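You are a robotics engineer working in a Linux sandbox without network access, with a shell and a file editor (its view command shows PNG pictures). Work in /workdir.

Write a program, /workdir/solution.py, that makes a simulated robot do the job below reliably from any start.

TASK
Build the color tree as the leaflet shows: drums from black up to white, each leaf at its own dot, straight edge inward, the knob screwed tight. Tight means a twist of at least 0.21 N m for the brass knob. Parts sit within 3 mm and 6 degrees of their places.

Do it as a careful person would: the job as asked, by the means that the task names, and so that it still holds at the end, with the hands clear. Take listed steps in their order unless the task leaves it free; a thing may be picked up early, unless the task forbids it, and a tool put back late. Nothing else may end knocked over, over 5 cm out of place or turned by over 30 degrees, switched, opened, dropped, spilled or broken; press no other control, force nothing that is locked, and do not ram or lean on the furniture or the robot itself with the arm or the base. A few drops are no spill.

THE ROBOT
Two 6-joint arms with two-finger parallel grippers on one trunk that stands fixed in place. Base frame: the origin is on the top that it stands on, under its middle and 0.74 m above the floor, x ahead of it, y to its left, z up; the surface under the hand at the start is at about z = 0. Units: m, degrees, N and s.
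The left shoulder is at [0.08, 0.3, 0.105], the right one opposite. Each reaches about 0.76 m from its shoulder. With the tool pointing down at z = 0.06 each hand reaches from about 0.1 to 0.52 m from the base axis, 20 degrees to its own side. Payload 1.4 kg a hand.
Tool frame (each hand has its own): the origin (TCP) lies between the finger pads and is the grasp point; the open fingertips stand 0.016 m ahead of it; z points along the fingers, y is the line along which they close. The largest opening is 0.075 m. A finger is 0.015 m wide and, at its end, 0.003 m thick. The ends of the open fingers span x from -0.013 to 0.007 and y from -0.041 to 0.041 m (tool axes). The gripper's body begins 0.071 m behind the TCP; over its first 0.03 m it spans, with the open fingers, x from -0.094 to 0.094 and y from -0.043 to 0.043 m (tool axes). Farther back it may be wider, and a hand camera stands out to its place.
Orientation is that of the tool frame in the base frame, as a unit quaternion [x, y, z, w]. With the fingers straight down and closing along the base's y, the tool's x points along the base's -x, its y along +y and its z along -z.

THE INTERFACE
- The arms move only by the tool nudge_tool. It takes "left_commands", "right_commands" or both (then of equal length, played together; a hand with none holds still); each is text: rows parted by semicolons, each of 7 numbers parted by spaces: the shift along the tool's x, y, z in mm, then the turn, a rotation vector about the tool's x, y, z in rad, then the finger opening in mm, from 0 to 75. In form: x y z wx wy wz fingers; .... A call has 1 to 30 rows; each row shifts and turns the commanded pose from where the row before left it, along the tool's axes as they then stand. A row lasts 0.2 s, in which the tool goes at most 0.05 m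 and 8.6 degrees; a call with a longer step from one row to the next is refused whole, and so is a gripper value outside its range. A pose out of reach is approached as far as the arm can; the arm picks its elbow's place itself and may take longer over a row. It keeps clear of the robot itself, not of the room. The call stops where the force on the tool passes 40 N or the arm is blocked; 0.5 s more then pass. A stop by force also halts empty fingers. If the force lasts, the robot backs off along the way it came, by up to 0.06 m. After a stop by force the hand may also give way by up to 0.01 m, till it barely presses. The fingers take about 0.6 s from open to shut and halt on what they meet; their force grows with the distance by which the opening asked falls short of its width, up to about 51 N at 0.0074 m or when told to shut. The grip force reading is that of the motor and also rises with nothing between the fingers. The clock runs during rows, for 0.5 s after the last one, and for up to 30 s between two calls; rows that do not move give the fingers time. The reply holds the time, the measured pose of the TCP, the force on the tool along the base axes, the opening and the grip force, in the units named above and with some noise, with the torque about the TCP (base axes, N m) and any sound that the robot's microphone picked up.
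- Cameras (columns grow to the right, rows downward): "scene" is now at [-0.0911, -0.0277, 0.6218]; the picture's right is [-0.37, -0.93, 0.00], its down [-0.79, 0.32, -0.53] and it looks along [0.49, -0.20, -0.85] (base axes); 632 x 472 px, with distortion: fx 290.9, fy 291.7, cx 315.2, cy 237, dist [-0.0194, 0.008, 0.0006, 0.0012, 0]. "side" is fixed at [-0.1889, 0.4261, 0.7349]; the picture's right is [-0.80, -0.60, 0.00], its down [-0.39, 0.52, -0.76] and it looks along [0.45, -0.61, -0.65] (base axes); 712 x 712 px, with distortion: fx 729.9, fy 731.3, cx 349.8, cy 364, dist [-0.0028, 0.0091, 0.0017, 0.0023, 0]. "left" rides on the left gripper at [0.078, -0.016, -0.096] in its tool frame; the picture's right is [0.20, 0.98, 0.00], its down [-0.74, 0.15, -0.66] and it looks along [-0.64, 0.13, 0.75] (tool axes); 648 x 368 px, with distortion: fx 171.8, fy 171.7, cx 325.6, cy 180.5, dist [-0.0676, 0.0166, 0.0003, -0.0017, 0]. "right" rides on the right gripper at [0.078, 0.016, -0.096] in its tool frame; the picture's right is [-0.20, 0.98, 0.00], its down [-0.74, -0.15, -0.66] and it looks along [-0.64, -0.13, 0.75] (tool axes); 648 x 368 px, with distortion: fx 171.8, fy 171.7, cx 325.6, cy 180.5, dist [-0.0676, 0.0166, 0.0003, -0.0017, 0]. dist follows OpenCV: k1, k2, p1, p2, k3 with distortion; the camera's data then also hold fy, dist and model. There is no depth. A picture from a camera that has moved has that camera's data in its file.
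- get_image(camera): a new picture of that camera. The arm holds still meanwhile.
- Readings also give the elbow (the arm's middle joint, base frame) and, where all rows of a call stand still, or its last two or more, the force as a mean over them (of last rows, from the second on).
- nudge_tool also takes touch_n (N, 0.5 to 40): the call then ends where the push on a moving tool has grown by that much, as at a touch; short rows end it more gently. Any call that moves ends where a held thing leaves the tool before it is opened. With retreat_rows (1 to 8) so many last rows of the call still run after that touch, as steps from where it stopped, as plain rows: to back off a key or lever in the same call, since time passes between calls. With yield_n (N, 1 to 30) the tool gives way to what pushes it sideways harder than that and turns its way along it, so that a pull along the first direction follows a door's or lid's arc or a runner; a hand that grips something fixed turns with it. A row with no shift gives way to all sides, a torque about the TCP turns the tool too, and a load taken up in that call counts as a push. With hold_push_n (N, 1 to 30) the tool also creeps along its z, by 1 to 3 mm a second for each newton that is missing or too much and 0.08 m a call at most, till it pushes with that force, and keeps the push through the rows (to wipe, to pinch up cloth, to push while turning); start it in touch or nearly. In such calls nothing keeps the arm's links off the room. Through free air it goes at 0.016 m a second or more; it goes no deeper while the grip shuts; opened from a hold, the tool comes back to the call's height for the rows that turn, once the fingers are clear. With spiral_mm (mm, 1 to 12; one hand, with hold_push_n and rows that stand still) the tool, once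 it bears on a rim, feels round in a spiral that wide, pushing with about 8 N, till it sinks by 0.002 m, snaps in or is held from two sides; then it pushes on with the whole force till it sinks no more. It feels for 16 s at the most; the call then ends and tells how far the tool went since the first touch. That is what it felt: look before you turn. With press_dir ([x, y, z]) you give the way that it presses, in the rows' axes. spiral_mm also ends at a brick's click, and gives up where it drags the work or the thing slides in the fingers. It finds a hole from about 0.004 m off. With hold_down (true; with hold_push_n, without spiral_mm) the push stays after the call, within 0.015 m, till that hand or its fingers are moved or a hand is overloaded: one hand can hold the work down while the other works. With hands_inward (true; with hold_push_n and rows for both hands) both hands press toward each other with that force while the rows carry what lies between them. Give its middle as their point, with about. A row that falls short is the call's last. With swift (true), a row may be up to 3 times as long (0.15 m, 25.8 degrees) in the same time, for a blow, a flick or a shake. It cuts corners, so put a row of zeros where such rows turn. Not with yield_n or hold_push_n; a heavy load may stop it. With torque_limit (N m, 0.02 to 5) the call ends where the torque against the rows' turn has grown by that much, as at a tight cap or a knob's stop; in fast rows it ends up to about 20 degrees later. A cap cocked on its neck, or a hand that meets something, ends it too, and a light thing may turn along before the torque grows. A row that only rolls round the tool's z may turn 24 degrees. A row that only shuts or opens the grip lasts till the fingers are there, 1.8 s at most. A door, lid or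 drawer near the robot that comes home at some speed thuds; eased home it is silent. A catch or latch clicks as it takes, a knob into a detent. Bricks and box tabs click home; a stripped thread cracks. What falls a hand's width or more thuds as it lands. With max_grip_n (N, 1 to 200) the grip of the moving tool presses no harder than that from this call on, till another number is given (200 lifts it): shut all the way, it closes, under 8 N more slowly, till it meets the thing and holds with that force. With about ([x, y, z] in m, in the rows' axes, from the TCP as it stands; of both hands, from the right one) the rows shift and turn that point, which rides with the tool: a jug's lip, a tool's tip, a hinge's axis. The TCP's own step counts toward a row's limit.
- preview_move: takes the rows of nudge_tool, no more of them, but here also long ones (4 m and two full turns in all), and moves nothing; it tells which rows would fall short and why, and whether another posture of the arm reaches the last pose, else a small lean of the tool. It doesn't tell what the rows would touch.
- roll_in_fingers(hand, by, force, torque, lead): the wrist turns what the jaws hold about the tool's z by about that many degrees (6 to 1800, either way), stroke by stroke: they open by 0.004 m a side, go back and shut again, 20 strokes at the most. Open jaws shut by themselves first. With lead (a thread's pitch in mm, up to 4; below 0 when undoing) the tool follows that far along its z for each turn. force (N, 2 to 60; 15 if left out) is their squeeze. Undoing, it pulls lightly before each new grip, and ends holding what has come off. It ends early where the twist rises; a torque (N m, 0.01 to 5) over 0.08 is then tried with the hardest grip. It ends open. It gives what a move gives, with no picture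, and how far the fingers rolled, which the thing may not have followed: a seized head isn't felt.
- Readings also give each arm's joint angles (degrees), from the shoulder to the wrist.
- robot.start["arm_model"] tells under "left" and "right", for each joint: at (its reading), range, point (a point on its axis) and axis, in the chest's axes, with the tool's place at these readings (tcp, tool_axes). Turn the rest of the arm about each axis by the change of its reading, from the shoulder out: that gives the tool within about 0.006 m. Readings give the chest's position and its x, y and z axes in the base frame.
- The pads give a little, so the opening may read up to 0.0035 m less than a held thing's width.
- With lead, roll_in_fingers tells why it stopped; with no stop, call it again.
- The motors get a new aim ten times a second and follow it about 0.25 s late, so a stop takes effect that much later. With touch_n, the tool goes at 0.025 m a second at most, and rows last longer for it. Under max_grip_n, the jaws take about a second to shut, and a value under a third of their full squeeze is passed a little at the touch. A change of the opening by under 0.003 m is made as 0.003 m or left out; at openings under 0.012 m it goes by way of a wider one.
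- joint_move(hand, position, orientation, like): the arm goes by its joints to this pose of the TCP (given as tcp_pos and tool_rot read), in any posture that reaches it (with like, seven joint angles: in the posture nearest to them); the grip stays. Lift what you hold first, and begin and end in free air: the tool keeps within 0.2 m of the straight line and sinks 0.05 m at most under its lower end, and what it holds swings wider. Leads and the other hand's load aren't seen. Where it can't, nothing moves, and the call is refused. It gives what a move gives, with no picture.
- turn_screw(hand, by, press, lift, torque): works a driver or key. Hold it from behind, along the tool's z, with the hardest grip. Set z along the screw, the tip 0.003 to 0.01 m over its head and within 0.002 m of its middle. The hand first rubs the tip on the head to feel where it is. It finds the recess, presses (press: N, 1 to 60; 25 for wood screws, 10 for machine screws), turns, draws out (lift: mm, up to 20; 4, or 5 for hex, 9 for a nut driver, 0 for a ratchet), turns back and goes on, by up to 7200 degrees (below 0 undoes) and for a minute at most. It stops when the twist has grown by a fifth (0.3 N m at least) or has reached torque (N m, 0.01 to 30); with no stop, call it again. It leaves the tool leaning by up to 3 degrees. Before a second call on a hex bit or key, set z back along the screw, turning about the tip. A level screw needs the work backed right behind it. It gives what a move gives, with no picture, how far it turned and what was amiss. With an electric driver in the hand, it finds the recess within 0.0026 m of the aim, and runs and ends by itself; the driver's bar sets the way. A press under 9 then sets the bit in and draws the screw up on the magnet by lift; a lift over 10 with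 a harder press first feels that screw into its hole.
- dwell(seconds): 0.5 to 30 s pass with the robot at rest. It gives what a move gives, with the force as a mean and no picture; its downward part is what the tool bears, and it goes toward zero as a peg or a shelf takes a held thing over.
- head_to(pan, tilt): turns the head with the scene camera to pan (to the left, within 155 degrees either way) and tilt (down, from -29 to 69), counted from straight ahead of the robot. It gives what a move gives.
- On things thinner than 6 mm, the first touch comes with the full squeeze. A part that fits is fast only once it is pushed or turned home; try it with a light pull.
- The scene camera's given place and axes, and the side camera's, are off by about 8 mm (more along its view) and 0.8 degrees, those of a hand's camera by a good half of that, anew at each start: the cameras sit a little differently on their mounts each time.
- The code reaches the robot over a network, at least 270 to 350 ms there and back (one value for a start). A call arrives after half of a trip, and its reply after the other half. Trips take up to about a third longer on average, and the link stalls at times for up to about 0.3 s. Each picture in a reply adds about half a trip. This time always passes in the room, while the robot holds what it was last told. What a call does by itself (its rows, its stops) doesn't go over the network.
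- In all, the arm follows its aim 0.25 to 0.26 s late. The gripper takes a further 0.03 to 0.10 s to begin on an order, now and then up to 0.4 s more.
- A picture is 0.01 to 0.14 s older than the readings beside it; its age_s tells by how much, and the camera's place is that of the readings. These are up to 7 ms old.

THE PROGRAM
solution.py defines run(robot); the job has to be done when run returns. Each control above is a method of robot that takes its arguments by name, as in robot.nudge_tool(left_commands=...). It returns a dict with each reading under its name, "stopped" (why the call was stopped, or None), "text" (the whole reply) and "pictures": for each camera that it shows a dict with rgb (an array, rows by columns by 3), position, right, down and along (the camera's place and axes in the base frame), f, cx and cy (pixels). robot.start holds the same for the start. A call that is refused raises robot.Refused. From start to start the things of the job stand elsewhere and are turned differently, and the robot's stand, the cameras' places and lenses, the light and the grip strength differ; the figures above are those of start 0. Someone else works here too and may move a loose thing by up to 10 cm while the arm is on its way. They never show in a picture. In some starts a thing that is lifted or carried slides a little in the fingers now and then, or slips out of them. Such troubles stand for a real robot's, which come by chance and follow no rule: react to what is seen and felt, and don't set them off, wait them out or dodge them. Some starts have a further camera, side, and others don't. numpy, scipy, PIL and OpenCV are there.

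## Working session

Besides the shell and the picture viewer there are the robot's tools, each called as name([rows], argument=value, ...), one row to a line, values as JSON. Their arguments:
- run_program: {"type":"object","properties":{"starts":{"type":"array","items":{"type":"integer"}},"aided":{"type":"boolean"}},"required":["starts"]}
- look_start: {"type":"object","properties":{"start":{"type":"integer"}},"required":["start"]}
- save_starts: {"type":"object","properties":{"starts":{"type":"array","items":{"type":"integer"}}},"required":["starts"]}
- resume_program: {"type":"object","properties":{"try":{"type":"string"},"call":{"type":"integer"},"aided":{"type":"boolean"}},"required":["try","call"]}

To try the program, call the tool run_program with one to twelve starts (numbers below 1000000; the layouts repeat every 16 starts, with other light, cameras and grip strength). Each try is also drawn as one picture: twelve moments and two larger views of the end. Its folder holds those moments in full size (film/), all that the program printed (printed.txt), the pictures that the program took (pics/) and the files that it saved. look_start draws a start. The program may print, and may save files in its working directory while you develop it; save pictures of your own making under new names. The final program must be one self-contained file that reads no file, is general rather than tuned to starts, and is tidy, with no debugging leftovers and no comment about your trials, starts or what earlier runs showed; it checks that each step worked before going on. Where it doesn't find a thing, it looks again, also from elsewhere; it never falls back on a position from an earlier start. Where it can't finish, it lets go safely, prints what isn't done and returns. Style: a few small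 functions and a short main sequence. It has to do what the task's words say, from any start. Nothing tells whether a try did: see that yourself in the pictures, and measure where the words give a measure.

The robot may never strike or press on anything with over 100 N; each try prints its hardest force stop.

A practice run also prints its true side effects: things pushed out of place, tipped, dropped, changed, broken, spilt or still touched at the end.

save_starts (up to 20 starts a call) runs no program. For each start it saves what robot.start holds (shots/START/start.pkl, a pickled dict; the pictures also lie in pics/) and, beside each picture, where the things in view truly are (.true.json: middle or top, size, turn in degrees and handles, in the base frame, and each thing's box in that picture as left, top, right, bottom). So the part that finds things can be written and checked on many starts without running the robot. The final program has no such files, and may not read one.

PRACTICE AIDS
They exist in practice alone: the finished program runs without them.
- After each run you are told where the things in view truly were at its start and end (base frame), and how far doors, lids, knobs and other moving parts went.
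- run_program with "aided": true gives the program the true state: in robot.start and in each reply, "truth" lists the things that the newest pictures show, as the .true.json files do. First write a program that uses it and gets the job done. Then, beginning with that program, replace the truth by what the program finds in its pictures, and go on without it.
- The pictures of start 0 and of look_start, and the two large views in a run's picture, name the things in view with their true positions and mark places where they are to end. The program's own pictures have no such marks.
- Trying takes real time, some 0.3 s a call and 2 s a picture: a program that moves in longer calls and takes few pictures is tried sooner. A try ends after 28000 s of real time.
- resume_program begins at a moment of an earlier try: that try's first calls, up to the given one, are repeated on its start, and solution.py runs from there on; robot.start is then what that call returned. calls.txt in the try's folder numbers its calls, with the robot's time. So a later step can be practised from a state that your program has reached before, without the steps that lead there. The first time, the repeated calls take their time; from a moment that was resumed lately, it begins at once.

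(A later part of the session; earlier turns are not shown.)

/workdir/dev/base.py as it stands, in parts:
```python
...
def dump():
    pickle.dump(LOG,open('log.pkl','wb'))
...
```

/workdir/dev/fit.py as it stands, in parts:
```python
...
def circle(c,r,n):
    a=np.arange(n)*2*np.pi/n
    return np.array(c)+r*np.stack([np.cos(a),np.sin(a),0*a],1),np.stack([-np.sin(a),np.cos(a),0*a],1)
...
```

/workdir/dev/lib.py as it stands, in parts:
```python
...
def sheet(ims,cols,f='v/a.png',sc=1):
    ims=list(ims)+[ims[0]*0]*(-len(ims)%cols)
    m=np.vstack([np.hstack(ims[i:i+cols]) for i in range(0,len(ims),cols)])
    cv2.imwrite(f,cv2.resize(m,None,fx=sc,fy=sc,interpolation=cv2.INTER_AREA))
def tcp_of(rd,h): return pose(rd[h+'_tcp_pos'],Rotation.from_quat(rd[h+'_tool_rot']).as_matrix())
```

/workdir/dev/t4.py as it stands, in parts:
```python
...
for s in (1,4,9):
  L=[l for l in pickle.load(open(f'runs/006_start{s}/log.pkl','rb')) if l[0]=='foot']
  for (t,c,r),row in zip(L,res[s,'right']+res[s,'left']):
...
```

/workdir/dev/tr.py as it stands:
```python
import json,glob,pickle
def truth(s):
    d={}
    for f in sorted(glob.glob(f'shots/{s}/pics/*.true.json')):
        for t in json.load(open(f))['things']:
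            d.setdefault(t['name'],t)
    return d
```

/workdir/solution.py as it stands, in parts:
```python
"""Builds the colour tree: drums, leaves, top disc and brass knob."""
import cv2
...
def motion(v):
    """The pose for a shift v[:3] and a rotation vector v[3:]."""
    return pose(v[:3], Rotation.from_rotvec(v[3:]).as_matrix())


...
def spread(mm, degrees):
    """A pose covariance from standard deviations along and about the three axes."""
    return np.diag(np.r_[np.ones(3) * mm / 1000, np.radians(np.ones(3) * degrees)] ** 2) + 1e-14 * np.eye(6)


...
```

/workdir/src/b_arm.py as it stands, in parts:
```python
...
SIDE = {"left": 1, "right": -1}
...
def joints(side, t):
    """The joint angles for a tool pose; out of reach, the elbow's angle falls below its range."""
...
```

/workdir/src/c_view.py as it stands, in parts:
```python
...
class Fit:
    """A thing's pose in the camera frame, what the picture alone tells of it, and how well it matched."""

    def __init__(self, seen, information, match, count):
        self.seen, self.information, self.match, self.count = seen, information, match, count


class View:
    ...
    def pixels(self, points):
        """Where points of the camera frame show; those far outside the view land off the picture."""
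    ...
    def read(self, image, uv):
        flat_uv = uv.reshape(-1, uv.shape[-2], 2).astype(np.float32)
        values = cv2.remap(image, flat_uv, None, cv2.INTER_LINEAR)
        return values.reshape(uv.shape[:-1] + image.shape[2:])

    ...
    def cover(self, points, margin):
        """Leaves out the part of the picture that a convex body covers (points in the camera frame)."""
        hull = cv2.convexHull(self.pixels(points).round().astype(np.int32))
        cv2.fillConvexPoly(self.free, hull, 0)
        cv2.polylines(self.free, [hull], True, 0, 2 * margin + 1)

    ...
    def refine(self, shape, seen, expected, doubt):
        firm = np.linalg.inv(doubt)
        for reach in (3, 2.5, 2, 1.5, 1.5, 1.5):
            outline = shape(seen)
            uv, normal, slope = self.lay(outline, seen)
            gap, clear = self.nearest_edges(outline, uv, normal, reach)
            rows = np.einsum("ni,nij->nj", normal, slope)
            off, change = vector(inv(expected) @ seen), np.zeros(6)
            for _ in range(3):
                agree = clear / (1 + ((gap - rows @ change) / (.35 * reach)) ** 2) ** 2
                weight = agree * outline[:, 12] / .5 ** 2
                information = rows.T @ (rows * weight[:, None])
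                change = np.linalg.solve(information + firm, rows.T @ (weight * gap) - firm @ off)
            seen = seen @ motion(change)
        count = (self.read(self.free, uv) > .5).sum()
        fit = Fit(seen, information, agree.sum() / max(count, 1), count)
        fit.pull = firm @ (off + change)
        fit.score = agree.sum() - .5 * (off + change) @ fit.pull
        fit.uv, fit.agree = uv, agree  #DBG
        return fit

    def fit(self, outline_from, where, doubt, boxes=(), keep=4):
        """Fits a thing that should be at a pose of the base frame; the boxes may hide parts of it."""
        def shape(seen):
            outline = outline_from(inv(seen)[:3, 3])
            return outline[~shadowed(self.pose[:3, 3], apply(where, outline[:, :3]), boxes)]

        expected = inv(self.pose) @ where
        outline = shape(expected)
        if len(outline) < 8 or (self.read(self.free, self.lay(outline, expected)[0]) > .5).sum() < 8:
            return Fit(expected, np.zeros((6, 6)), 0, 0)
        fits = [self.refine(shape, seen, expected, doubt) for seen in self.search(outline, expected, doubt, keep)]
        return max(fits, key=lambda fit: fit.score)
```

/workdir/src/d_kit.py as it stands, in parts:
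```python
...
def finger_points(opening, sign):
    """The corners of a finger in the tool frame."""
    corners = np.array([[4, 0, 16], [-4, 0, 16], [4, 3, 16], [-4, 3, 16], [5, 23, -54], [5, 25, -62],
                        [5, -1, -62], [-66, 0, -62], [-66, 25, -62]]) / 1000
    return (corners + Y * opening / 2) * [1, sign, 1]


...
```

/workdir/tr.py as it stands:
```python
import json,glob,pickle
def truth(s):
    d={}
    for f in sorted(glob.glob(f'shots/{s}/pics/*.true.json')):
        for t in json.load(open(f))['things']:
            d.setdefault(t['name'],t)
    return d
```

run_program(starts=[1,4], aided=true)

```text
start 1: the program ran to its end; ended at 357 s after 214 calls; force stops 0; side effects: none; picture: runs/007_start1/film.png
truly, at the start (base frame, m): color tree foot middle [0.361, 0.021, 0.087], turned 168.0 degrees; black drum middle [0.231, -0.156, 0.016], turned 64.0 degrees; dark grey drum middle [0.227, 0.193, 0.014], turned -80.0 degrees; light grey drum middle [0.145, -0.219, 0.016], turned 146.0 degrees; white drum middle [0.188, 0.12, 0.015], turned -34.0 degrees; green hue leaf middle [0.386, 0.323, 0.075], turned 2.0 degrees; red hue leaf middle [0.387, 0.277, 0.076], turned 2.0 degrees; purple hue leaf middle [0.389, 0.231, 0.076], turned 2.0 degrees; yellow hue leaf middle [0.391, 0.185, 0.075], turned 2.0 degrees; blue hue leaf middle [0.472, -0.14, 0.076], turned -1.0 degrees; pink hue leaf middle [0.472, -0.186, 0.075], turned -1.0 degrees; orange hue leaf middle [0.471, -0.232, 0.075], turned -1.0 degrees; teal hue leaf middle [0.46, -0.283, 0.075], turned -1.0 degrees; top disc middle [0.256, 0.312, 0.007], turned 62.0 degrees; brass knob middle [0.313, -0.173, 0.009], turned -155.0 degrees; leaf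 holder middle [0.367, 0.253, 0.012], turned -88.0 degrees
truly, at the end (base frame, m): color tree foot middle [0.361, 0.021, 0.087], turned 168.0 degrees; black drum middle [0.231, -0.156, 0.016], turned 64.0 degrees; dark grey drum middle [0.227, 0.193, 0.014], turned -80.0 degrees; light grey drum middle [0.145, -0.219, 0.016], turned 146.0 degrees; white drum middle [0.188, 0.12, 0.015], turned -34.0 degrees; green hue leaf middle [0.386, 0.323, 0.075], turned 2.0 degrees; red hue leaf middle [0.387, 0.277, 0.076], turned 2.0 degrees; purple hue leaf middle [0.389, 0.231, 0.076], turned 2.0 degrees; yellow hue leaf middle [0.391, 0.185, 0.075], turned 2.0 degrees; blue hue leaf middle [0.472, -0.14, 0.076], turned -1.0 degrees; pink hue leaf middle [0.472, -0.186, 0.075], turned -1.0 degrees; orange hue leaf middle [0.471, -0.232, 0.075], turned -1.0 degrees; teal hue leaf middle [0.46, -0.283, 0.075], turned -1.0 degrees; top disc middle [0.256, 0.312, 0.007], turned 62.0 degrees; brass knob middle [0.313, -0.173, 0.009], turned -155.0 degrees; leaf holder middle [0.367, 0.253, 0.012], turned -88.0 degrees
time_s: 1.6
left_tcp_pos: [0.3934, 0.2965, 0.1146]
left_tool_rot: [-0.003, 1.0, -0.004, -0.017]
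left_contact_force: [0.1, 0.5, -0.4]
left_moment: [-0.04, -0.01, 0.01]
left_gripper_width: 0.075
left_grip_force: 0.1
left_joint angles: [0.2, 25.5, 0.0, 76.1, 80.4, 89.5, 0.5]
left_elbow: [0.193, 0.2991,
time_s: 179.7
left_tcp_pos: [0.3007, 0.2988, 0.2521]
left_tool_rot: [0.0, 0.939, -0.003, 0.344]
left_contact_force: [0.5, 0.2, 0.8]
left_moment: [-0.01, -0.01, 0.0]
left_gripper_width: 0.075
left_grip_force: 0.1
left_joint angles: [0.1, -27.1, 0.0, 101.4, 65.5, 89.7, 0.2]
left_elbow: [-0.0401, 0.300

start 4: the program ran to its end; ended at 347 s after 214 calls; force stops 0; side effects: none; picture: runs/007_start4/film.png
truly, at the start (base frame, m): color tree foot middle [0.375, -0.037, 0.087], turned -177.0 degrees; black drum middle [0.198, -0.189, 0.016], turned -34.0 degrees; dark grey drum middle [0.266, 0.145, 0.014], turned -94.0 degrees; light grey drum middle [0.265, -0.23, 0.016], turned 171.0 degrees; white drum middle [0.189, 0.09, 0.015], turned 33.0 degrees; green hue leaf middle [0.48, 0.256, 0.075], turned -12.0 degrees; red hue leaf middle [0.471, 0.211, 0.076], turned -12.0 degrees; purple hue leaf middle [0.461, 0.166, 0.076], turned -12.0 degrees; yellow hue leaf middle [0.452, 0.121, 0.075], turned -12.0 degrees; blue hue leaf middle [0.457, -0.226, 0.076], turned -23.0 degrees; pink hue leaf middle [0.44, -0.269, 0.075], turned -23.0 degrees; orange hue leaf middle [0.422, -0.311, 0.075], turned -23.0 degrees; teal hue leaf middle [0.394, -0.349, 0.075], turned -23.0 degrees; top disc middle [0.255, 0.34, 0.007], turned -93.0 degrees; brass knob middle [0.203, -0.331, 0.009], turned -13.0 degrees; leaf holder middle [0.445, 0.192, 0.012], turned -102.0 degrees
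truly, at the end (base frame, m): color tree foot middle [0.375, -0.037, 0.087], turned -177.0 degrees; black drum middle [0.198, -0.189, 0.016], turned -34.0 degrees; dark grey drum middle [0.266, 0.145, 0.014], turned -94.0 degrees; light grey drum middle [0.265, -0.23, 0.016], turned 171.0 degrees; white drum middle [0.189, 0.09, 0.015], turned 33.0 degrees; green hue leaf middle [0.48, 0.256, 0.075], turned -12.0 degrees; red hue leaf middle [0.471, 0.211, 0.076], turned -12.0 degrees; purple hue leaf middle [0.461, 0.166, 0.076], turned -12.0 degrees; yellow hue leaf middle [0.452, 0.121, 0.075], turned -12.0 degrees; blue hue leaf middle [0.457, -0.226, 0.076], turned -23.0 degrees; pink hue leaf middle [0.44, -0.269, 0.075], turned -23.0 degrees; orange hue leaf middle [0.422, -0.311, 0.075], turned -23.0 degrees; teal hue leaf middle [0.394, -0.349, 0.075], turned -23.0 degrees; top disc middle [0.255, 0.34, 0.007], turned -93.0 degrees; brass knob middle [0.203, -0.331, 0.009], turned -13.0 degrees; leaf holder middle [0.411, -0.281, 0.012], turned -113.0 degrees
time_s: 1.3
left_tcp_pos: [0.3993, 0.2937, 0.119]
left_tool_rot: [0.0, 1.0, -0.006, -0.002]
left_contact_force: [0.9, -0.5, -0.2]
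left_moment: [-0.02, -0.04, -0.04]
left_gripper_width: 0.0751
left_grip_force: 0.0
left_joint angles: [0.6, 25.1, 0.0, 75.2, 79.8, 89.3, 0.7]
left_elbow: [0.1922, 0.2979,
time_s: 174.9
left_tcp_pos: [0.2984, 0.2987, 0.2491]
left_tool_rot: [0.0, 0.942, -0.001, 0.336]
left_contact_force: [0.7, 0.0, 0.4]
left_moment: [-0.03, 0.04, -0.01]
left_gripper_width: 0.0751
left_grip_force: 0.1
left_joint angles: [0.5, -26.9, 0.0, 101.5, 66.2, 90.3, 0.5]
left_elbow: [-0.0389, 0.3
```

```bash
cd /workdir; cat > /tmp/a.py <<'E'
exec(open('/workdir/dev/lib.py').read())
L=pickle.load(open('runs/007_start1/log.pkl','rb'))
for tag,h,T,r in L[:36]:
    q=joints(h,tcp_of(r,h));qc=joints(h,T)
    print(tag,r['time_s'],(q-qc),(tcp_of(r,h)[:3,3]-T[:3,3])*1000,np.array(r[h+'_contact_force']))
for s in (1,4):
  L=pickle.load(open(f'runs/007_start{s}/log.pkl','rb'))
  for hh in SIDE:
   for b in range(3):
    for tg in ('rand','dither0','dither1'):
        E=np.array([np.r_[joints(h,tcp_of(r,h))-joints(h,T),(tcp_of(r,h)[:3,3]-T[:3,3])*1000] for tag,h,T,r in L if h==hh and tag==tg]);n=len(E)//3;E=E[b*n:b*n+n]
        if b==1 or s==1 and hh=='right':print(s,hh,b,tg,E.mean(0),E.std(0))
E
python3 /tmp/a.py
```

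```text
init 1.6 [ 0.11  0.2  -0.34  0.52 -0.43  0.39] [-0.9  2.   0.2] [ 0.6 -0.3  0.5]
big 2.7 [-0.12  0.2  -0.34  0.52 -0.72  0.14] [-0.9  1.7  0.2] [ 0.6 -0.2  0.9]
still 3.8 [-0.12  0.19 -0.31  0.5  -0.72  0.14] [-0.9  1.7  0.1] [-0.1  0.1  0.4]
dwell 7.7 [-0.16  0.18 -0.28  0.48 -0.75  0.11] [-0.9  1.6  0. ] [0.  0.3 0.5]
ramp 8.8 [ 0.12 -0.09 -0.08  0.26 -0.34  0.15] [-1.1   1.59  0.26] [-0.5 -0.2 -0.6]
ramp 9.9 [-0.17 -0.35 -0.17 -0.14 -0.22 -0.03] [-0.06 -0.11  2.6 ] [-0.1 -0.2  1.6]
ramp 11.0 [-0.23 -0.32 -0.38 -0.2  -0.39 -0.24] [ 0.61 -0.01  3.81] [-0.3 -0.7  0.8]
ramp 12.2 [-0.31 -0.18 -0.26 -0.37 -0.43 -0.38] [ 1.42 -0.3   2.9 ] [-0.4  0.4 -0.2]
ramp 13.2 [-0.01 -0.21 -0.39 -0.59  0.01 -0.2 ] [ 2.46 -0.18  4.16] [ 0.3 -0.8  1.2]
ramp 14.4 [-0.15 -0.08 -0.35 -0.3  -0.19 -0.33] [ 1.63 -0.26  2.9 ] [ 0.1 -0.6 -0.1]
ramp 15.5 [-0.23 -0.24 -0.29 -0.59 -0.32 -0.33] [ 2.33 -0.22  3.61] [-0.1  0.1  0.4]
ramp 16.6 [-0.49 -0.26 -0.33 -0.66 -0.34 -0.54] [ 2.67 -1.38  3.99] [-0.6  0.3 -0.6]
ramp 17.8 [-0.24 -0.01  0.   -0.38 -0.09 -0.29] [ 1.43 -0.92  0.71] [-1.  -0.5 -0.7]
ramp 18.9 [-0.02  0.14  0.22 -0.11  0.15 -0.06] [ 0.33 -0.56 -1.6 ] [-0.1  0.1  0.7]
ramp 20.0 [0.16 0.29 0.47 0.13 0.29 0.27] [-0.74  0.02 -4.04] [-0.1  0.8  0. ]
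ramp 21.1 [-0.08  0.34  0.66  0.27  0.01  0.08] [-1.48 -0.3  -5.6 ] [ 0.6 -0.6  0.1]
ramp 22.2 [-0.01  0.44  0.59  0.51  0.19  0.28] [-1.99 -0.41 -6.09] [-0.8  1.  -1.4]
ramp 23.3 [0.12 0.4  0.35 0.77 0.2  0.25] [-2.56  0.09 -5.1 ] [ 0.1 -0.1 -0.7]
ramp 24.6 [0.11 0.24 0.3  0.69 0.04 0.25] [-2.5   0.49 -4.04] [-0.1 -0.8  0.7]
ramp 25.7 [0.02 0.35 0.56 0.66 0.09 0.23] [-2.5 -0.  -6. ] [ 0.3 -0.1 -1.4]
ramp 26.9 [0.06 0.64 0.29 0.93 0.17 0.21] [-2.27 -0.08 -6.09] [-0.5  0.7 -0.5]
ramp 27.9 [0.27 0.27 0.45 0.39 0.39 0.43] [-1.4   0.34 -4.6 ] [-0.1  0.3 -1.4]
rand 29.0 [-0.32 -0.   -0.31 -0.33  0.06 -0.43] [ 1.75 -1.8   2.49] [ 0.5 -1.1  0.1]
rand 30.2 [-0.38 -0.16  0.52  0.92 -0.03  0.18] [-4.49 -1.64 -4.47] [-0.7 -0.1 -0.9]
rand 31.5 [ 0.38  0.58  0.08 -0.19  0.11  0.34] [ 2.35  1.4  -2.36] [ 0.   0.7 -1.2]
rand 32.8 [-0.23 -0.04 -0.94 -0.42  0.31 -0.37] [ 3.27 -2.08  6.32] [ 0.3 -0.9  0.4]
rand 34.0 [-0.4   0.75  0.12  1.04 -0.21  0.04] [-1.85 -1.16 -6.02] [-0.3 -0.3 -0.8]
rand 35.2 [-0.07  0.43 -0.49 -0.78 -0.45 -0.35] [4.76 0.6  2.89] [0.  0.6 1.7]
dither0 38.1 [-0.41 -0.03 -0.23  0.27 -0.26 -0.23] [-0.7  -0.99  0.91] [0.6 0.9 0.5]
dither1 41.0 [-0.2  -0.08 -0.08 -0.   -0.06 -0.37] [-0.04 -0.97  0.81] [ 1.2 -1.2  0.6]
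dither0 43.6 [-0.1   0.26 -0.   -0.11  0.01  0.  ] [ 1.03 -0.41 -0.82] [-0.1 -0.4  0.6]
dither1 46.6 [-0.15  0.14  0.02 -0.13 -0.18 -0.31] [ 0.77 -0.38 -0.43] [ 0.1 -0.4 -0.6]
dither0 49.3 [ 0.19  0.17  0.08 -0.03  0.18  0.14] [ 0.4   0.35 -1.06] [-0.5  0.1 -0.1]
dither1 52.2 [ 0.15 -0.2  -0.02 -0.16  0.03 -0.06] [0.09 0.55 1.3 ] [-0.5  0.1  0.5]
dither0 54.9 [-0.4   0.22 -0.08  0.41 -0.4  -0.49] [-0.83 -0.91 -1.23] [ 0.5  0.  -0.3]
dither1 58.0 [ 0.02  0.22 -0.21  0.06 -0.04  0.03] [0.68 0.25 0.24] [ 0.4 -0.6 -0.4]
1 left 1 rand [-0.17 -0.07  0.24  0.04  0.04 -0.04  0.64  1.5  -1.23] [0.24 0.73 0.86 0.66 0.5  0.3  2.25 1.89 5.17]
1 left 1 dither0 [-0.04 -0.17  0.16 -0.07 -0.02 -0.09 -0.23  0.62  0.38] [0.17 0.12 0.19 0.23 0.15 0.19 0.98 0.83 0.8 ]
1 left 1 dither1 [-0.09 -0.07  0.17 -0.07 -0.16 -0.07  0.06  0.43 -0.5 ] [0.07 0.11 0.12 0.16 0.1  0.06 0.48 0.6  0.73]
1 right 0 rand [-0.17  0.26 -0.17  0.04 -0.04 -0.1   0.96 -0.78 -0.19] [0.27 0.34 0.47 0.69 0.24 0.3  3.16 1.31 4.4 ]
1 right 0 dither0 [-0.18  0.16 -0.06  0.14 -0.12 -0.15 -0.02 -0.49 -0.55] [0.24 0.11 0.11 0.21 0.23 0.24 0.77 0.53 0.86]
1 right 0 dither1 [-0.05  0.02 -0.07 -0.06 -0.06 -0.18  0.38 -0.14  0.48] [0.14 0.17 0.09 0.09 0.07 0.17 0.35 0.59 0.65]
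1 right 1 rand [ 0.01 -0.04  0.52 -0.38 -0.11  0.1  -0.03  0.67 -2.38] [0.24 0.61 0.45 0.73 0.43 0.37 2.7  2.31 6.54]
1 right 1 dither0 [ 0.   -0.    0.19 -0.07 -0.09 -0.   -0.32  0.1  -1.12] [0.1  0.16 0.23 0.29 0.14 0.16 0.6  0.39 1.19]
1 right 1 dither1 [ 0.09 -0.14  0.28 -0.33 -0.02  0.01 -0.39  0.71 -0.  ] [0.24 0.17 0.28 0.09 0.14 0.02 1.63 0.89 1.42]
1 right 2 rand [-0.    0.1  -0.    0.15 -0.07 -0.36 -0.31 -0.21 -0.4 ] [0.31 0.41 0.69 0.68 0.31 0.36 2.27 1.67 3.31]
1 right 2 dither0 [ 0.12  0.11  0.2  -0.15  0.04  0.04  0.15  0.41 -1.17] [0.15 0.16 0.27 0.19 0.06 0.08 0.67 0.55 1.01]
1 right 2 dither1 [ 0.03 -0.01  0.14 -0.19 -0.04 -0.04  0.26  0.38 -0.45] [0.17 0.05 0.08 0.12 0.09 0.18 0.58 0.42 0.13]
4 left 1 rand [-0.19 -0.27  0.51 -0.05 -0.11  0.   -0.13  1.8  -1.37] [0.26 0.89 0.64 0.46 0.64 0.38 2.71 1.62 5.09]
4 left 1 dither0 [ 0.03 -0.2   0.68 -0.46  0.15 -0.04 -0.1   0.42 -1.94] [0.07 0.14 0.19 0.29 0.11 0.15 0.77 0.64 1.51]
4 left 1 dither1 [-0.02 -0.22  0.47 -0.3  -0.06 -0.1  -0.34  0.38 -0.78] [0.13 0.19 0.19 0.1  0.18 0.09 0.67 0.78 0.85]
4 right 1 rand [ 0.01  0.05  0.22 -0.13 -0.22  0.06 -0.25  0.92 -1.71] [0.28 0.85 0.67 0.67 0.43 0.44 2.67 2.51 7.09]
4 right 1 dither0 [ 0.17 -0.13  0.08  0.04  0.14  0.14 -1.17  0.28  0.38] [0.09 0.16 0.31 0.33 0.12 0.1  0.82 0.15 0.64]
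4 right 1 dither1 [ 0.02  0.04 -0.   -0.06 -0.08 -0.13  0.03  0.39 -0.15] [0.03 0.17 0.19 0.12 0.05 0.11 0.55 0.21 0.53]
```

```bash
cd /workdir
cat > src/a_geom.py <<'E'
"""Builds the colour tree: drums, leaves, top disc and brass knob."""
import cv2
import numpy as np
from scipy.spatial.transform import Rotation

# ---------------------------------------------------------------- geometry

X, Y, Z = np.eye(3)
SLABS = np.array([X, Y, Z, (X + Y) / 2 ** .5, (X - Y) / 2 ** .5])


def pose(place=(0, 0, 0), turn=np.eye(3)):
    out = np.zeros(np.broadcast_shapes(np.shape(place)[:-1], turn.shape[:-2]) + (4, 4))
    out[..., :3, :3], out[..., :3, 3], out[..., 3, 3] = turn, place, 1
    return out


def turn(axis, degrees):
    angle = np.radians(degrees)[..., None, None]
    cross = np.array([[0, -axis[2], axis[1]], [axis[2], 0, -axis[0]], [-axis[1], axis[0], 0]])
    return np.eye(3) + np.sin(angle) * cross + (1 - np.cos(angle)) * (cross @ cross)


def flat(x, y, yaw=0.0, z=0.0):
    return pose(np.stack(np.broadcast_arrays(x, y, z), -1), turn(Z, yaw))


def motion(v):
    """The pose for a shift v[:3] and a rotation vector v[3:]."""
    return pose(v[..., :3], Rotation.from_rotvec(v[..., 3:]).as_matrix())


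def vector(t):
    return np.concatenate([t[..., :3, 3], Rotation.from_matrix(t[..., :3, :3]).as_rotvec()], -1)


def inv(t):
    return np.linalg.inv(t)


def apply(t, points):
    shift = t[..., :3, 3] if np.ndim(points) == 1 else t[..., None, :3, 3]
    return np.asarray(points) @ np.swapaxes(t[..., :3, :3], -1, -2) + shift


def place(t):
    return t[..., :3, 3]


def bearing(v):
    return np.degrees(np.arctan2(v[..., 1], v[..., 0]))


def yaw(t):
    return bearing(t[..., :3, 0])


def tilt(t):
    return np.degrees(np.arccos(np.clip(t[..., 2, 2], -1, 1)))


def wrap(degrees):
    return (degrees + 180) % 360 - 180


def length(v):
    return np.linalg.norm(v, axis=-1)


def unit(v):
    return v / (length(v)[..., None] + 1e-12)


def grid(*ranges):
    """All combinations of the ranges' values, one array for each range."""
    return [values.ravel() for values in np.meshgrid(*ranges, indexing="ij")]


def spread(mm, degrees):
    """A pose covariance from standard deviations along and about the three axes."""
    return np.diag(np.r_[np.ones(3) * mm / 1000, np.radians(np.ones(3) * degrees)] ** 2) + 1e-14 * np.eye(6)


def block(low, high, frame=np.eye(4)):
    """A solid: the inverse of its middle's pose, and its half widths along the slab directions."""
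    low, high = np.array(low, float), np.array(high, float)
    return inv(frame @ pose((low + high) / 2)), np.abs(SLABS) @ np.abs(high - low) / 2


def post(radius, low, high, frame=np.eye(4)):
    return inv(frame @ pose(Z * (low + high) / 2)), np.where(SLABS[:, 2], (high - low) / 2, radius)


def distance(points, solids):
    """How far each point lies outside the nearest solid."""
    nearest = np.full(points.shape[:-1], 1.0)
    for back, half in solids:
        outside = np.abs(apply(back, points) @ SLABS.T) - half
        level, upright = outside[..., [0, 1, 3, 4]].max(-1), outside[..., 2]
        gap = np.where((level > 0) & (upright > 0), np.hypot(level, upright), np.maximum(level, upright))
        nearest = np.minimum(nearest, gap)
    return nearest


def shadowed(eye, points, solids):
    """Which points are hidden from the eye by one of the solids."""
    hidden = np.zeros(len(points), bool)
    for back, half in solids:
        start = apply(back, points) @ SLABS.T
        ray = apply(back, eye) @ SLABS.T - start + 1e-12
        a, b = (-half - start) / ray, (half - start) / ray
        enter, leave = np.minimum(a, b).max(1), np.maximum(a, b).min(1)
        hidden |= (enter < 1) & (leave > np.maximum(enter, .01))
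    return hidden


E
cat > src/b_arm.py <<'E'
# ---------------------------------------------------------------- the arms' kinematics and bodies

SIDE = {"left": 1, "right": -1}
OTHER = {"left": "right", "right": "left"}
LIMITS = np.array([[-148, 173], [-88, 118], [2, 175], [-88, 88], [8, 172], [-118, 118]], float)
UPPER_ARM, FOREARM, WRIST, TCP = .264, np.array([.245, .06]), .0739, np.array([.044, 0, .1664])
LINK_BALLS = {0: [(0, 0, -60, 55), (10, 0, 0, 55)],
              1: [(0, 0, z, 45) for z in (60, 110, 160, 210)],
              2: [(0, 0, 0, 52), (-55, 0, 45, 42)] + [(-60, 0, z, 36) for z in (95, 145, 195)],
              3: [(0, 0, 0, 46), (0, 0, 40, 46)],
              4: [(0, 0, 0, 46), (0, 0, 40, 40)]}
HAND_BALLS = [(x, y, -88, 29) for x in (-18, -66) for y in (-22, 22)] + [(25, 0, -112, 20), (55, 0, -110, 18)]
FINGER_BALLS = [(0, 2, 12, 5), (-2, 4, 2, 8), (-7, 7, -16, 13), (-14, 10, -40, 19), (-45, 10, -52, 17)]
HEAD_POLE = [post(.055, 0, .1), post(.025, 0, .8)]


def arm_base(side):
    return np.array([.06, .3 * SIDE[side], .105])


def tool(spot, heading, lean):
    """A tool pose with level jaws whose fingers lean from straight down toward the heading."""
    return pose(spot, turn(Z, heading) @ turn(Y, 180 - lean))


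def links(side, q):
    """The frames of the six joints, each after its turn, and of the tool."""
    s, q = SIDE[side], np.moveaxis(q, -1, 0)
    steps = [pose(arm_base(side), turn(Z, -s * q[0])), pose(.02 * X, turn(Y, q[1])),
             pose(UPPER_ARM * Z, turn(Y, q[2])), pose((-FOREARM[1], 0, FOREARM[0]), turn(Y, q[3])),
             pose(WRIST * Z, turn(X, s * (90 - q[4]))), pose(turn=turn(Z, -s * q[5])), pose(TCP)]
    frames = [steps[0]]
    for step in steps[1:]:
        frames.append(frames[-1] @ step)
    return frames


def joints(side, t):
    """The joint angles for tool poses; out of reach, the elbow's angle falls below its range."""
    s, x, z = SIDE[side], t[..., :3, 0], t[..., :3, 2]
    wrist = apply(t, -TCP) - arm_base(side)
    out = unit(wrist * [1, 1, 0])
    pitch = np.arctan2((z * out).sum(-1), z[..., 2]) % (2 * np.pi)
    ahead = (wrist * out).sum(-1) - .02 - WRIST * np.sin(pitch)
    above = wrist[..., 2] - WRIST * np.cos(pitch)
    fore = length(FOREARM)
    cosine = (ahead ** 2 + above ** 2 - UPPER_ARM ** 2 - fore ** 2) / (2 * UPPER_ARM * fore)
    bend = np.arccos(np.clip(cosine, -1, 1))
    shoulder = np.arctan2(ahead, above) - np.arctan2(fore * np.sin(bend), UPPER_ARM + fore * np.cos(bend))
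    elbow = bend + np.arctan2(FOREARM[1], FOREARM[0])
    hinge = out * np.cos(pitch)[..., None] - Z * np.sin(pitch)[..., None]
    roll = np.arctan2((x * np.cross(z, hinge)).sum(-1), (x * hinge).sum(-1))
    swing = np.arcsin(np.clip((z * np.cross(Z, out)).sum(-1), -1, 1))
    return np.degrees(np.stack([-s * np.radians(bearing(out)), shoulder, np.where(cosine < .97, elbow, .97 - cosine),
                                pitch - shoulder - elbow, np.pi / 2 + s * swing, -s * roll], -1))


def slack(q):
    """Degrees left to the nearest joint limit."""
    return np.minimum(q - LIMITS[:, 0], LIMITS[:, 1] - q).min(-1)


def weight_torques(side, q):
    """Roughly the torque (N m) of the arm's weight on each joint, in the sense of its angle."""
    frames = links(side, q)
    spots = [place(frame) for frame in frames]
    masses = [(1, .8, (spots[1] + spots[2]) / 2), (2, 1, (spots[2] + spots[3]) / 2), (3, .4, spots[4]),
              (5, .9, apply(frames[5], .05 * Z))]
    torques = np.zeros(np.shape(q))
    for joint, axis in ((1, Y), (2, Y), (3, Y), (4, -SIDE[side] * X)):
        lever = sum(mass * (spot - spots[joint]) for link, mass, spot in masses if link >= joint)
        torques[..., joint] = (np.cross(lever, -9.8 * Z) * (frames[joint][..., :3, :3] @ axis)).sum(-1)
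    return torques


def body(side, q, opening, load=np.zeros((0, 4))):
    """The arm as balls (x, y, z, radius); load holds further balls in the tool frame."""
    fingers = [(x, sign * (y + opening / 2), z, r) for x, y, z, r in FINGER_BALLS for sign in (1, -1)]
    hand = np.array(HAND_BALLS + [(78, -16 * SIDE[side], -96, 19)] + fingers) / 1000
    groups = {link: np.array(balls) / 1000 for link, balls in LINK_BALLS.items()} | {6: np.vstack([hand, load])}
    frames = links(side, q)
    centres = np.concatenate([apply(frames[link], balls[:, :3]) for link, balls in groups.items()], -2)
    return centres, np.concatenate([balls[:, 3] for balls in groups.values()])


E
cat > /tmp/a.py <<'E'
exec(open('/workdir/dev/lib.py').read())
rng=np.random.default_rng(0)
q=rng.uniform(LIMITS[:,0]*.5+20,LIMITS[:,1]*.5+10,(5,6))
for h in SIDE: print(joints(h,links(h,q)[-1])-q, weight_torques(h,q[0]))
ims=[]
for s in (0,3,5,9):
    st=pickle.load(open(f'shots/{s}/start.pkl','rb'))
    for cam in ('side','scene'):
        if cam not in st['pictures']: continue
        v=View(st['pictures'][cam]);im=cv2.resize(st['pictures'][cam]['rgb'][...,::-1],None,fx=1,fy=1).copy()
        for h in SIDE:
            c,r=body(h,joints(h,tcp_of(st,h)),75)
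            pc=apply(inv(v.pose),c)
            for u,rr in zip(v.pixels(pc),r/pc[:,2]*v.focal[0]):
                if rr>0: cv2.circle(im,tuple(u.round().astype(int)),int(rr),(0,255,0),1)
        ims.append(cv2.copyMakeBorder(im,0,712-im.shape[0],0,712-im.shape[1],0))
sheet(ims[:4],2)
E
python3 /tmp/a.py; python3 --version
```

```text
[[  0.    -0.   -24.92  -0.     0.     0.  ]
 [ -0.    -0.     0.    -0.     0.     0.  ]
 [ -0.    -0.     0.    -0.     0.     0.  ]
 [ -0.    -0.   -24.12  -0.     0.    -0.  ]
 [  0.    -0.     0.     0.     0.     0.  ]] [ 0.    1.08  0.94  0.06 -0.06  0.  ]
[[  0.    -0.   -24.92  -0.     0.     0.  ]
 [ -0.    -0.     0.    -0.     0.     0.  ]
 [ -0.    -0.     0.    -0.     0.     0.  ]
 [ -0.    -0.   -24.12  -0.     0.    -0.  ]
 [  0.    -0.     0.     0.     0.     0.  ]] [ 0.    1.08  0.94  0.06 -0.06  0.  ]
Python 3.13.15
```

View /workdir/v/a.png

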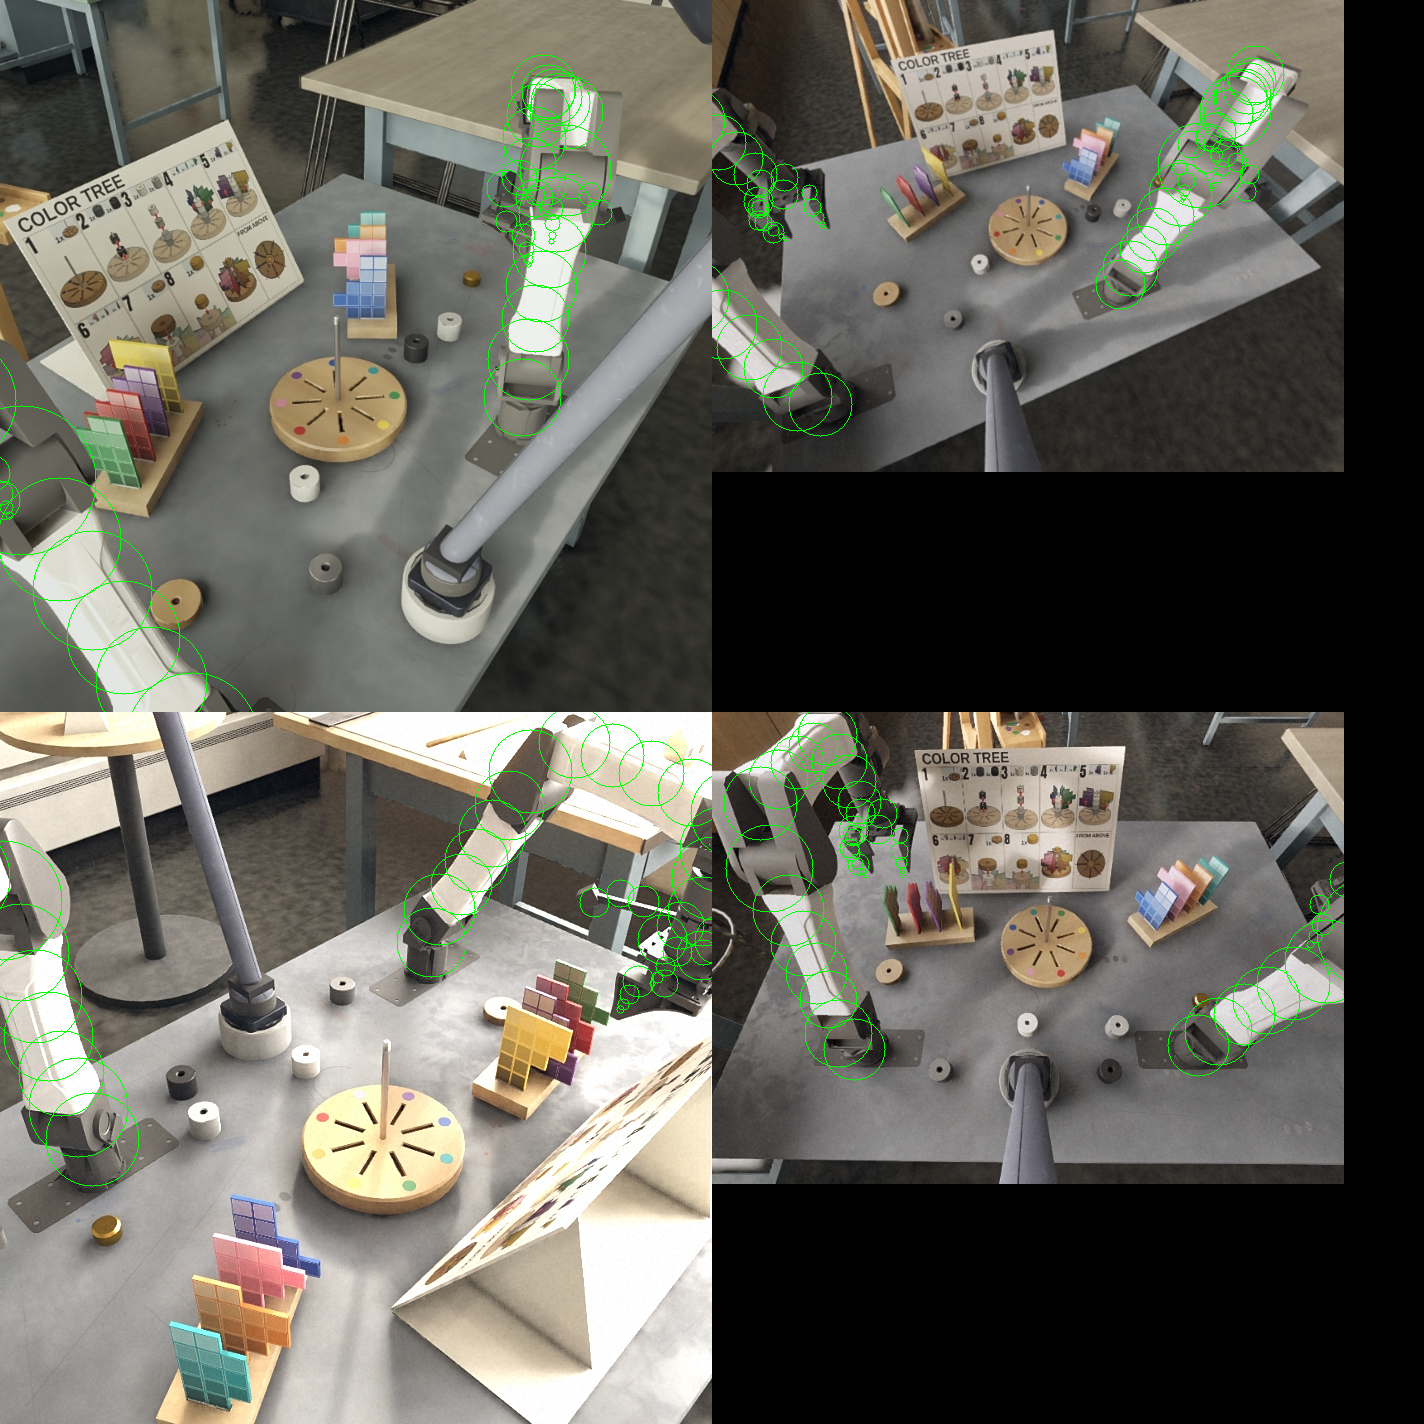

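```bash
cd /workdir; python3 - <<'E'
import re
p='src/b_arm.py';s=open(p).read()
s=s.replace("""1: [(0, 0, z, 45) for z in (60, 110, 160, 210)],
              2: [(0, 0, 0, 52), (-55, 0, 45, 42)] + [(-60, 0, z, 36) for z in (95, 145, 195)],""","""1: [(0, 0, 55, 46), (0, 0, 110, 46), (0, 0, 160, 48), (0, 0, 210, 56)],
              2: [(0, 0, 0, 60), (-45, 0, 40, 56)] + [(-60, 0, z, 38) for z in (100, 150, 200)],""")
s=s.replace("HEAD_POLE = [post(.055, 0, .1), post(.025, 0, .8)]","HEAD_POLE = [post(.055, 0, .11), post(.03, 0, .7, pose(.08 * Z, turn(Y, -14)))]")
open(p,'w').write(s)
p='src/c_view.py';s=open(p).read()
s=s.replace('''    def __init__(self, seen, information, match, count):
        self.seen, self.information, self.match, self.count = seen, information, match, count
''','''    def __init__(self, seen, information=None, pull=None, match=0, count=0, score=0):
        self.seen, self.information, self.pull = seen, information, pull
        self.match, self.count, self.score = match, count, score
''')
s=s.replace('''        fit = Fit(seen, information, agree.sum() / max(count, 1), count)
        fit.pull = firm @ (off + change)
        fit.score = agree.sum() - .5 * (off + change) @ fit.pull
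''','''        pull = firm @ (off + change)
        fit = Fit(seen, information, pull, agree.sum() / max(count, 1), count, agree.sum() - .5 * (off + change) @ pull)
''')
s=s.replace("return Fit(expected, np.zeros((6, 6)), 0, 0)","return Fit(expected)")
s=s.replace("boxes","solids")
open(p,'w').write(s)
E
cat > src/e_belief.py <<'E'
# ---------------------------------------------------------------- what is known, and how well

def shifted(value, change):
    return value @ motion(change) if value.ndim == 2 else value + change


class Belief:
    """Named poses and offsets with one joint covariance: an extended Kalman filter."""

    def __init__(self):
        self.values, self.rows, self.cov = {}, {}, np.zeros((0, 0))

    def put(self, name, value, cov):
        if name not in self.rows:
            self.rows[name] = len(self.cov) + np.arange(len(cov))
            self.cov = np.pad(self.cov, (0, len(cov)))
        self.values[name] = value
        self.loosen(name, cov, keep=0)

    def loosen(self, name, cov, keep=1.0):
        rows = self.rows[name]
        self.cov[rows] *= keep
        self.cov[:, rows] *= keep
        self.cov[np.ix_(rows, rows)] += cov

    def slope(self, function):
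        """The pose that a function makes of the values, and its change with each of them."""
        used = set()
        base = function(lambda name: used.add(name) or self.values[name])
        slope = np.zeros((6, len(self.cov)))
        for name in used:
            varied = self.values | {name: shifted(self.values[name], 1e-6 * np.eye(len(self.rows[name])))}
            slope[:, self.rows[name]] = vector(inv(base) @ function(varied.get)).T / 1e-6
        return base, slope

    def doubt(self, function):
        slope = self.slope(function)[1]
        return slope @ self.cov @ slope.T

    def redefine(self, name, function):
        self.values[name], slope = self.slope(function)
        change = np.eye(len(self.cov))
        change[self.rows[name]] = slope
        self.cov = change @ self.cov @ change.T

    def observe(self, function, fit, noise):
        """Takes in a measurement of the function's pose."""
        before, change = self.values, np.zeros(len(self.cov))
        for _ in range(2):
            expected, slope = self.slope(function)
            share = self.cov @ slope.T @ inv(np.eye(6) + fit.information @ (slope @ self.cov @ slope.T + noise))
            change = share @ (fit.information @ (vector(inv(expected) @ fit.seen) + slope @ change) + fit.pull)
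            self.values = {name: shifted(value, change[self.rows[name]]) for name, value in before.items()}
        self.cov -= share @ fit.information @ slope @ self.cov
        self.cov = (self.cov + self.cov.T) / 2


E
cat > dev/t6.py <<'E'
exec(open('/workdir/dev/lib.py').read())
import time
DRIFT=spread(.6,.15)
out={}
for s in (1,4,9):
  L=pickle.load(open(f'runs/006_start{s}/log.pkl','rb'))
  b=Belief();f=truth(s)['color tree foot'];b.put('foot',flat(*f['centre'][:2],f['yaw']),spread([.3,.3,.3],[.05,.05,.3]))
  for h in SIDE:
    R=[r for t,c,r in L if c==h and t=='foot']
    M=np.mean([inv(tcp_of(r['read'],h))@View(r['pictures'][h]).given for r in R],0);M=pose(M[:3,3],Rotation.from_matrix(M[:3,:3]).as_matrix())
    b.put(h+'q',np.r_[np.zeros(6),0,.1,.1,.4,.4,0],np.diag(np.r_[[2]*6,0,.2,.3,.5,.5,0])**2);b.put(h+'eye',M,spread(3,.4));b.put(h,np.eye(4),DRIFT)
    inn=[]
    for r in R:
        v=View(r['pictures'][h]);q=joints(h,v.given@inv(M));tq=weight_torques(h,q)
        b.values[h]=np.eye(4);b.loosen(h,DRIFT,0)
        T=lambda g:links(h,q+g(h+'q')[...,:6]+g(h+'q')[...,6:]*tq)[-1]@g(h)
        fn=lambda g:inv(T(g)@g(h+'eye'))@g('foot')
        v.pose=T(b.values.get)@b.values[h+'eye']
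        for p in (finger_points(0,1),finger_points(0,-1),PALM): v.cover(apply(inv(M),p),6)
        F=b.values['foot'];t0=time.time()
        d=b.doubt(fn)+spread(.3,.1);e=fn(b.values.get)
        fit=v.fit(foot_outline,F,2.25*d,[post(.005,.024,.175,F)])
        b.observe(fn,fit,spread(.3,.1))
        w=vector(inv(e)@fit.seen);inn.append(np.r_[w[:3]*1000,np.degrees(w[3:]),fit.match,time.time()-t0])
    inn=np.array(inn);print(s,h,'first',inn[:4,:3].ravel(),'rms',np.sqrt((inn[6:]**2).mean(0)))
    w=vector(inv(M)@b.values[h+'eye']);D=b.values[h+'eye'][:3,3]-M[:3,3]
    print('   q',b.values[h+'q'],'mount',D*1000,np.degrees(w[3:]))
    r_=b.rows[h+'eye'];out[s,h]=(M,b.values[h+'eye'],b.cov[np.ix_(r_,r_)])
pickle.dump(out,open('v/mount.pkl','wb'))
E
python3 dev/t6.py
```

```text
1 left first [  5.2  -21.93 -18.69  10.23   6.37  -7.46  -0.84   1.36   0.13   0.04  -0.08  -0.35] rms [0.55 0.91 0.38 0.08 0.07 0.14 0.43 0.08]
   q [ 2.3  -2.4   1.16 -3.11  2.87  1.03  0.    0.18  0.1   0.34  0.7   0.  ] mount [10.61 -5.93 -8.65] [-0.49  0.22  0.38]
1 right first [  2.39   7.25 -13.72  -2.24   1.02   1.05  -0.86   3.07  -3.86   0.75  -1.91   2.12] rms [1.03 0.69 0.27 0.09 0.07 0.16 0.52 0.08]
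   q [ 0.93 -0.82  0.46 -1.27  1.32  1.58  0.    0.08 -0.    0.41  0.49  0.  ] mount [ 5.29  5.34 -2.69] [-0.63 -0.34 -0.47]
4 left first [-1.09 16.3   4.64 -3.62 -2.21  1.1  -0.29  5.26  0.48  1.18 -0.57  1.49] rms [1.15 1.   0.43 0.13 0.09 0.1  0.42 0.08]
   q [-1.07  0.42  0.2   1.73  0.06  2.23  0.   -0.02  0.05  0.48  0.55  0.  ] mount [ 1.79 -0.14  0.27] [ 0.44  0.   -0.13]
4 right first [  9.95  13.23 -16.62  -1.03   1.4    1.72  -0.21   1.75  -2.78   0.06  -1.17   1.39] rms [0.68 0.65 0.41 0.08 0.07 0.15 0.51 0.08]
   q [ 1.5  -1.49  0.92 -2.01  0.58 -2.53  0.    0.16  0.    0.12  0.44  0.  ] mount [ 4.31  5.87 -0.56] [-0.56 -0.21 -0.57]
9 left first [13.5  -5.83  3.01  1.46  0.68  1.44 -2.14  2.17  0.47 -4.28  0.75 -2.79] rms [0.76 0.8  0.46 0.11 0.08 0.1  0.44 0.08]
   q [-0.08  0.07  0.46  0.54  0.7  -1.31  0.    0.04  0.04  0.46  0.17  0.  ] mount [-0.19  0.42  3.87] [-0.17  0.59  0.55]
9 right first [10.76 -0.63 -7.9   1.59  0.9   0.11 -1.61  1.62  0.73  0.39 -1.18  0.67] rms [0.6  0.47 0.25 0.1  0.09 0.09 0.58 0.08]
   q [ 1.06 -1.13  0.94 -1.42  1.77  3.28  0.    0.1   0.    0.35  0.51  0.  ] mount [ 4.13  3.3  -0.09] [-0.29  0.27  0.26]
```

```bash
cd /workdir; cat > /tmp/a.py <<'E'
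exec(open('/workdir/dev/lib.py').read())
mo=pickle.load(open('v/mount.pkl','rb'))
ims=[]
for s in (1,4,9):
  L=pickle.load(open(f'runs/006_start{s}/log.pkl','rb'))
  for h in SIDE:
    for t,c,r in L:
        w=r['read'][h+'_gripper_width']
        if t!='finger' or c!=h or not .04<w<.06: continue
        v=View(r['pictures'][h]);sc=4
        im=cv2.resize(r['pictures'][h]['rgb'][...,::-1],None,fx=sc,fy=sc,interpolation=cv2.INTER_CUBIC)
        im=(255*(im/255)**.6).astype(np.uint8)
        for M,col in ((mo[s,h][0],(0,0,255)),(mo[s,h][1],(0,255,0))):
            for sg in (1,-1):
                for u in v.pixels(apply(inv(M),finger_points(w,sg))): cv2.circle(im,tuple(((u+.5)*sc-.5).round().astype(int)),3,col,-1)
        ims.append(im[130*sc:330*sc,235*sc:415*sc])
sheet(ims,3,sc=.75)
E
python3 /tmp/a.py
```

```text
(no output)
```

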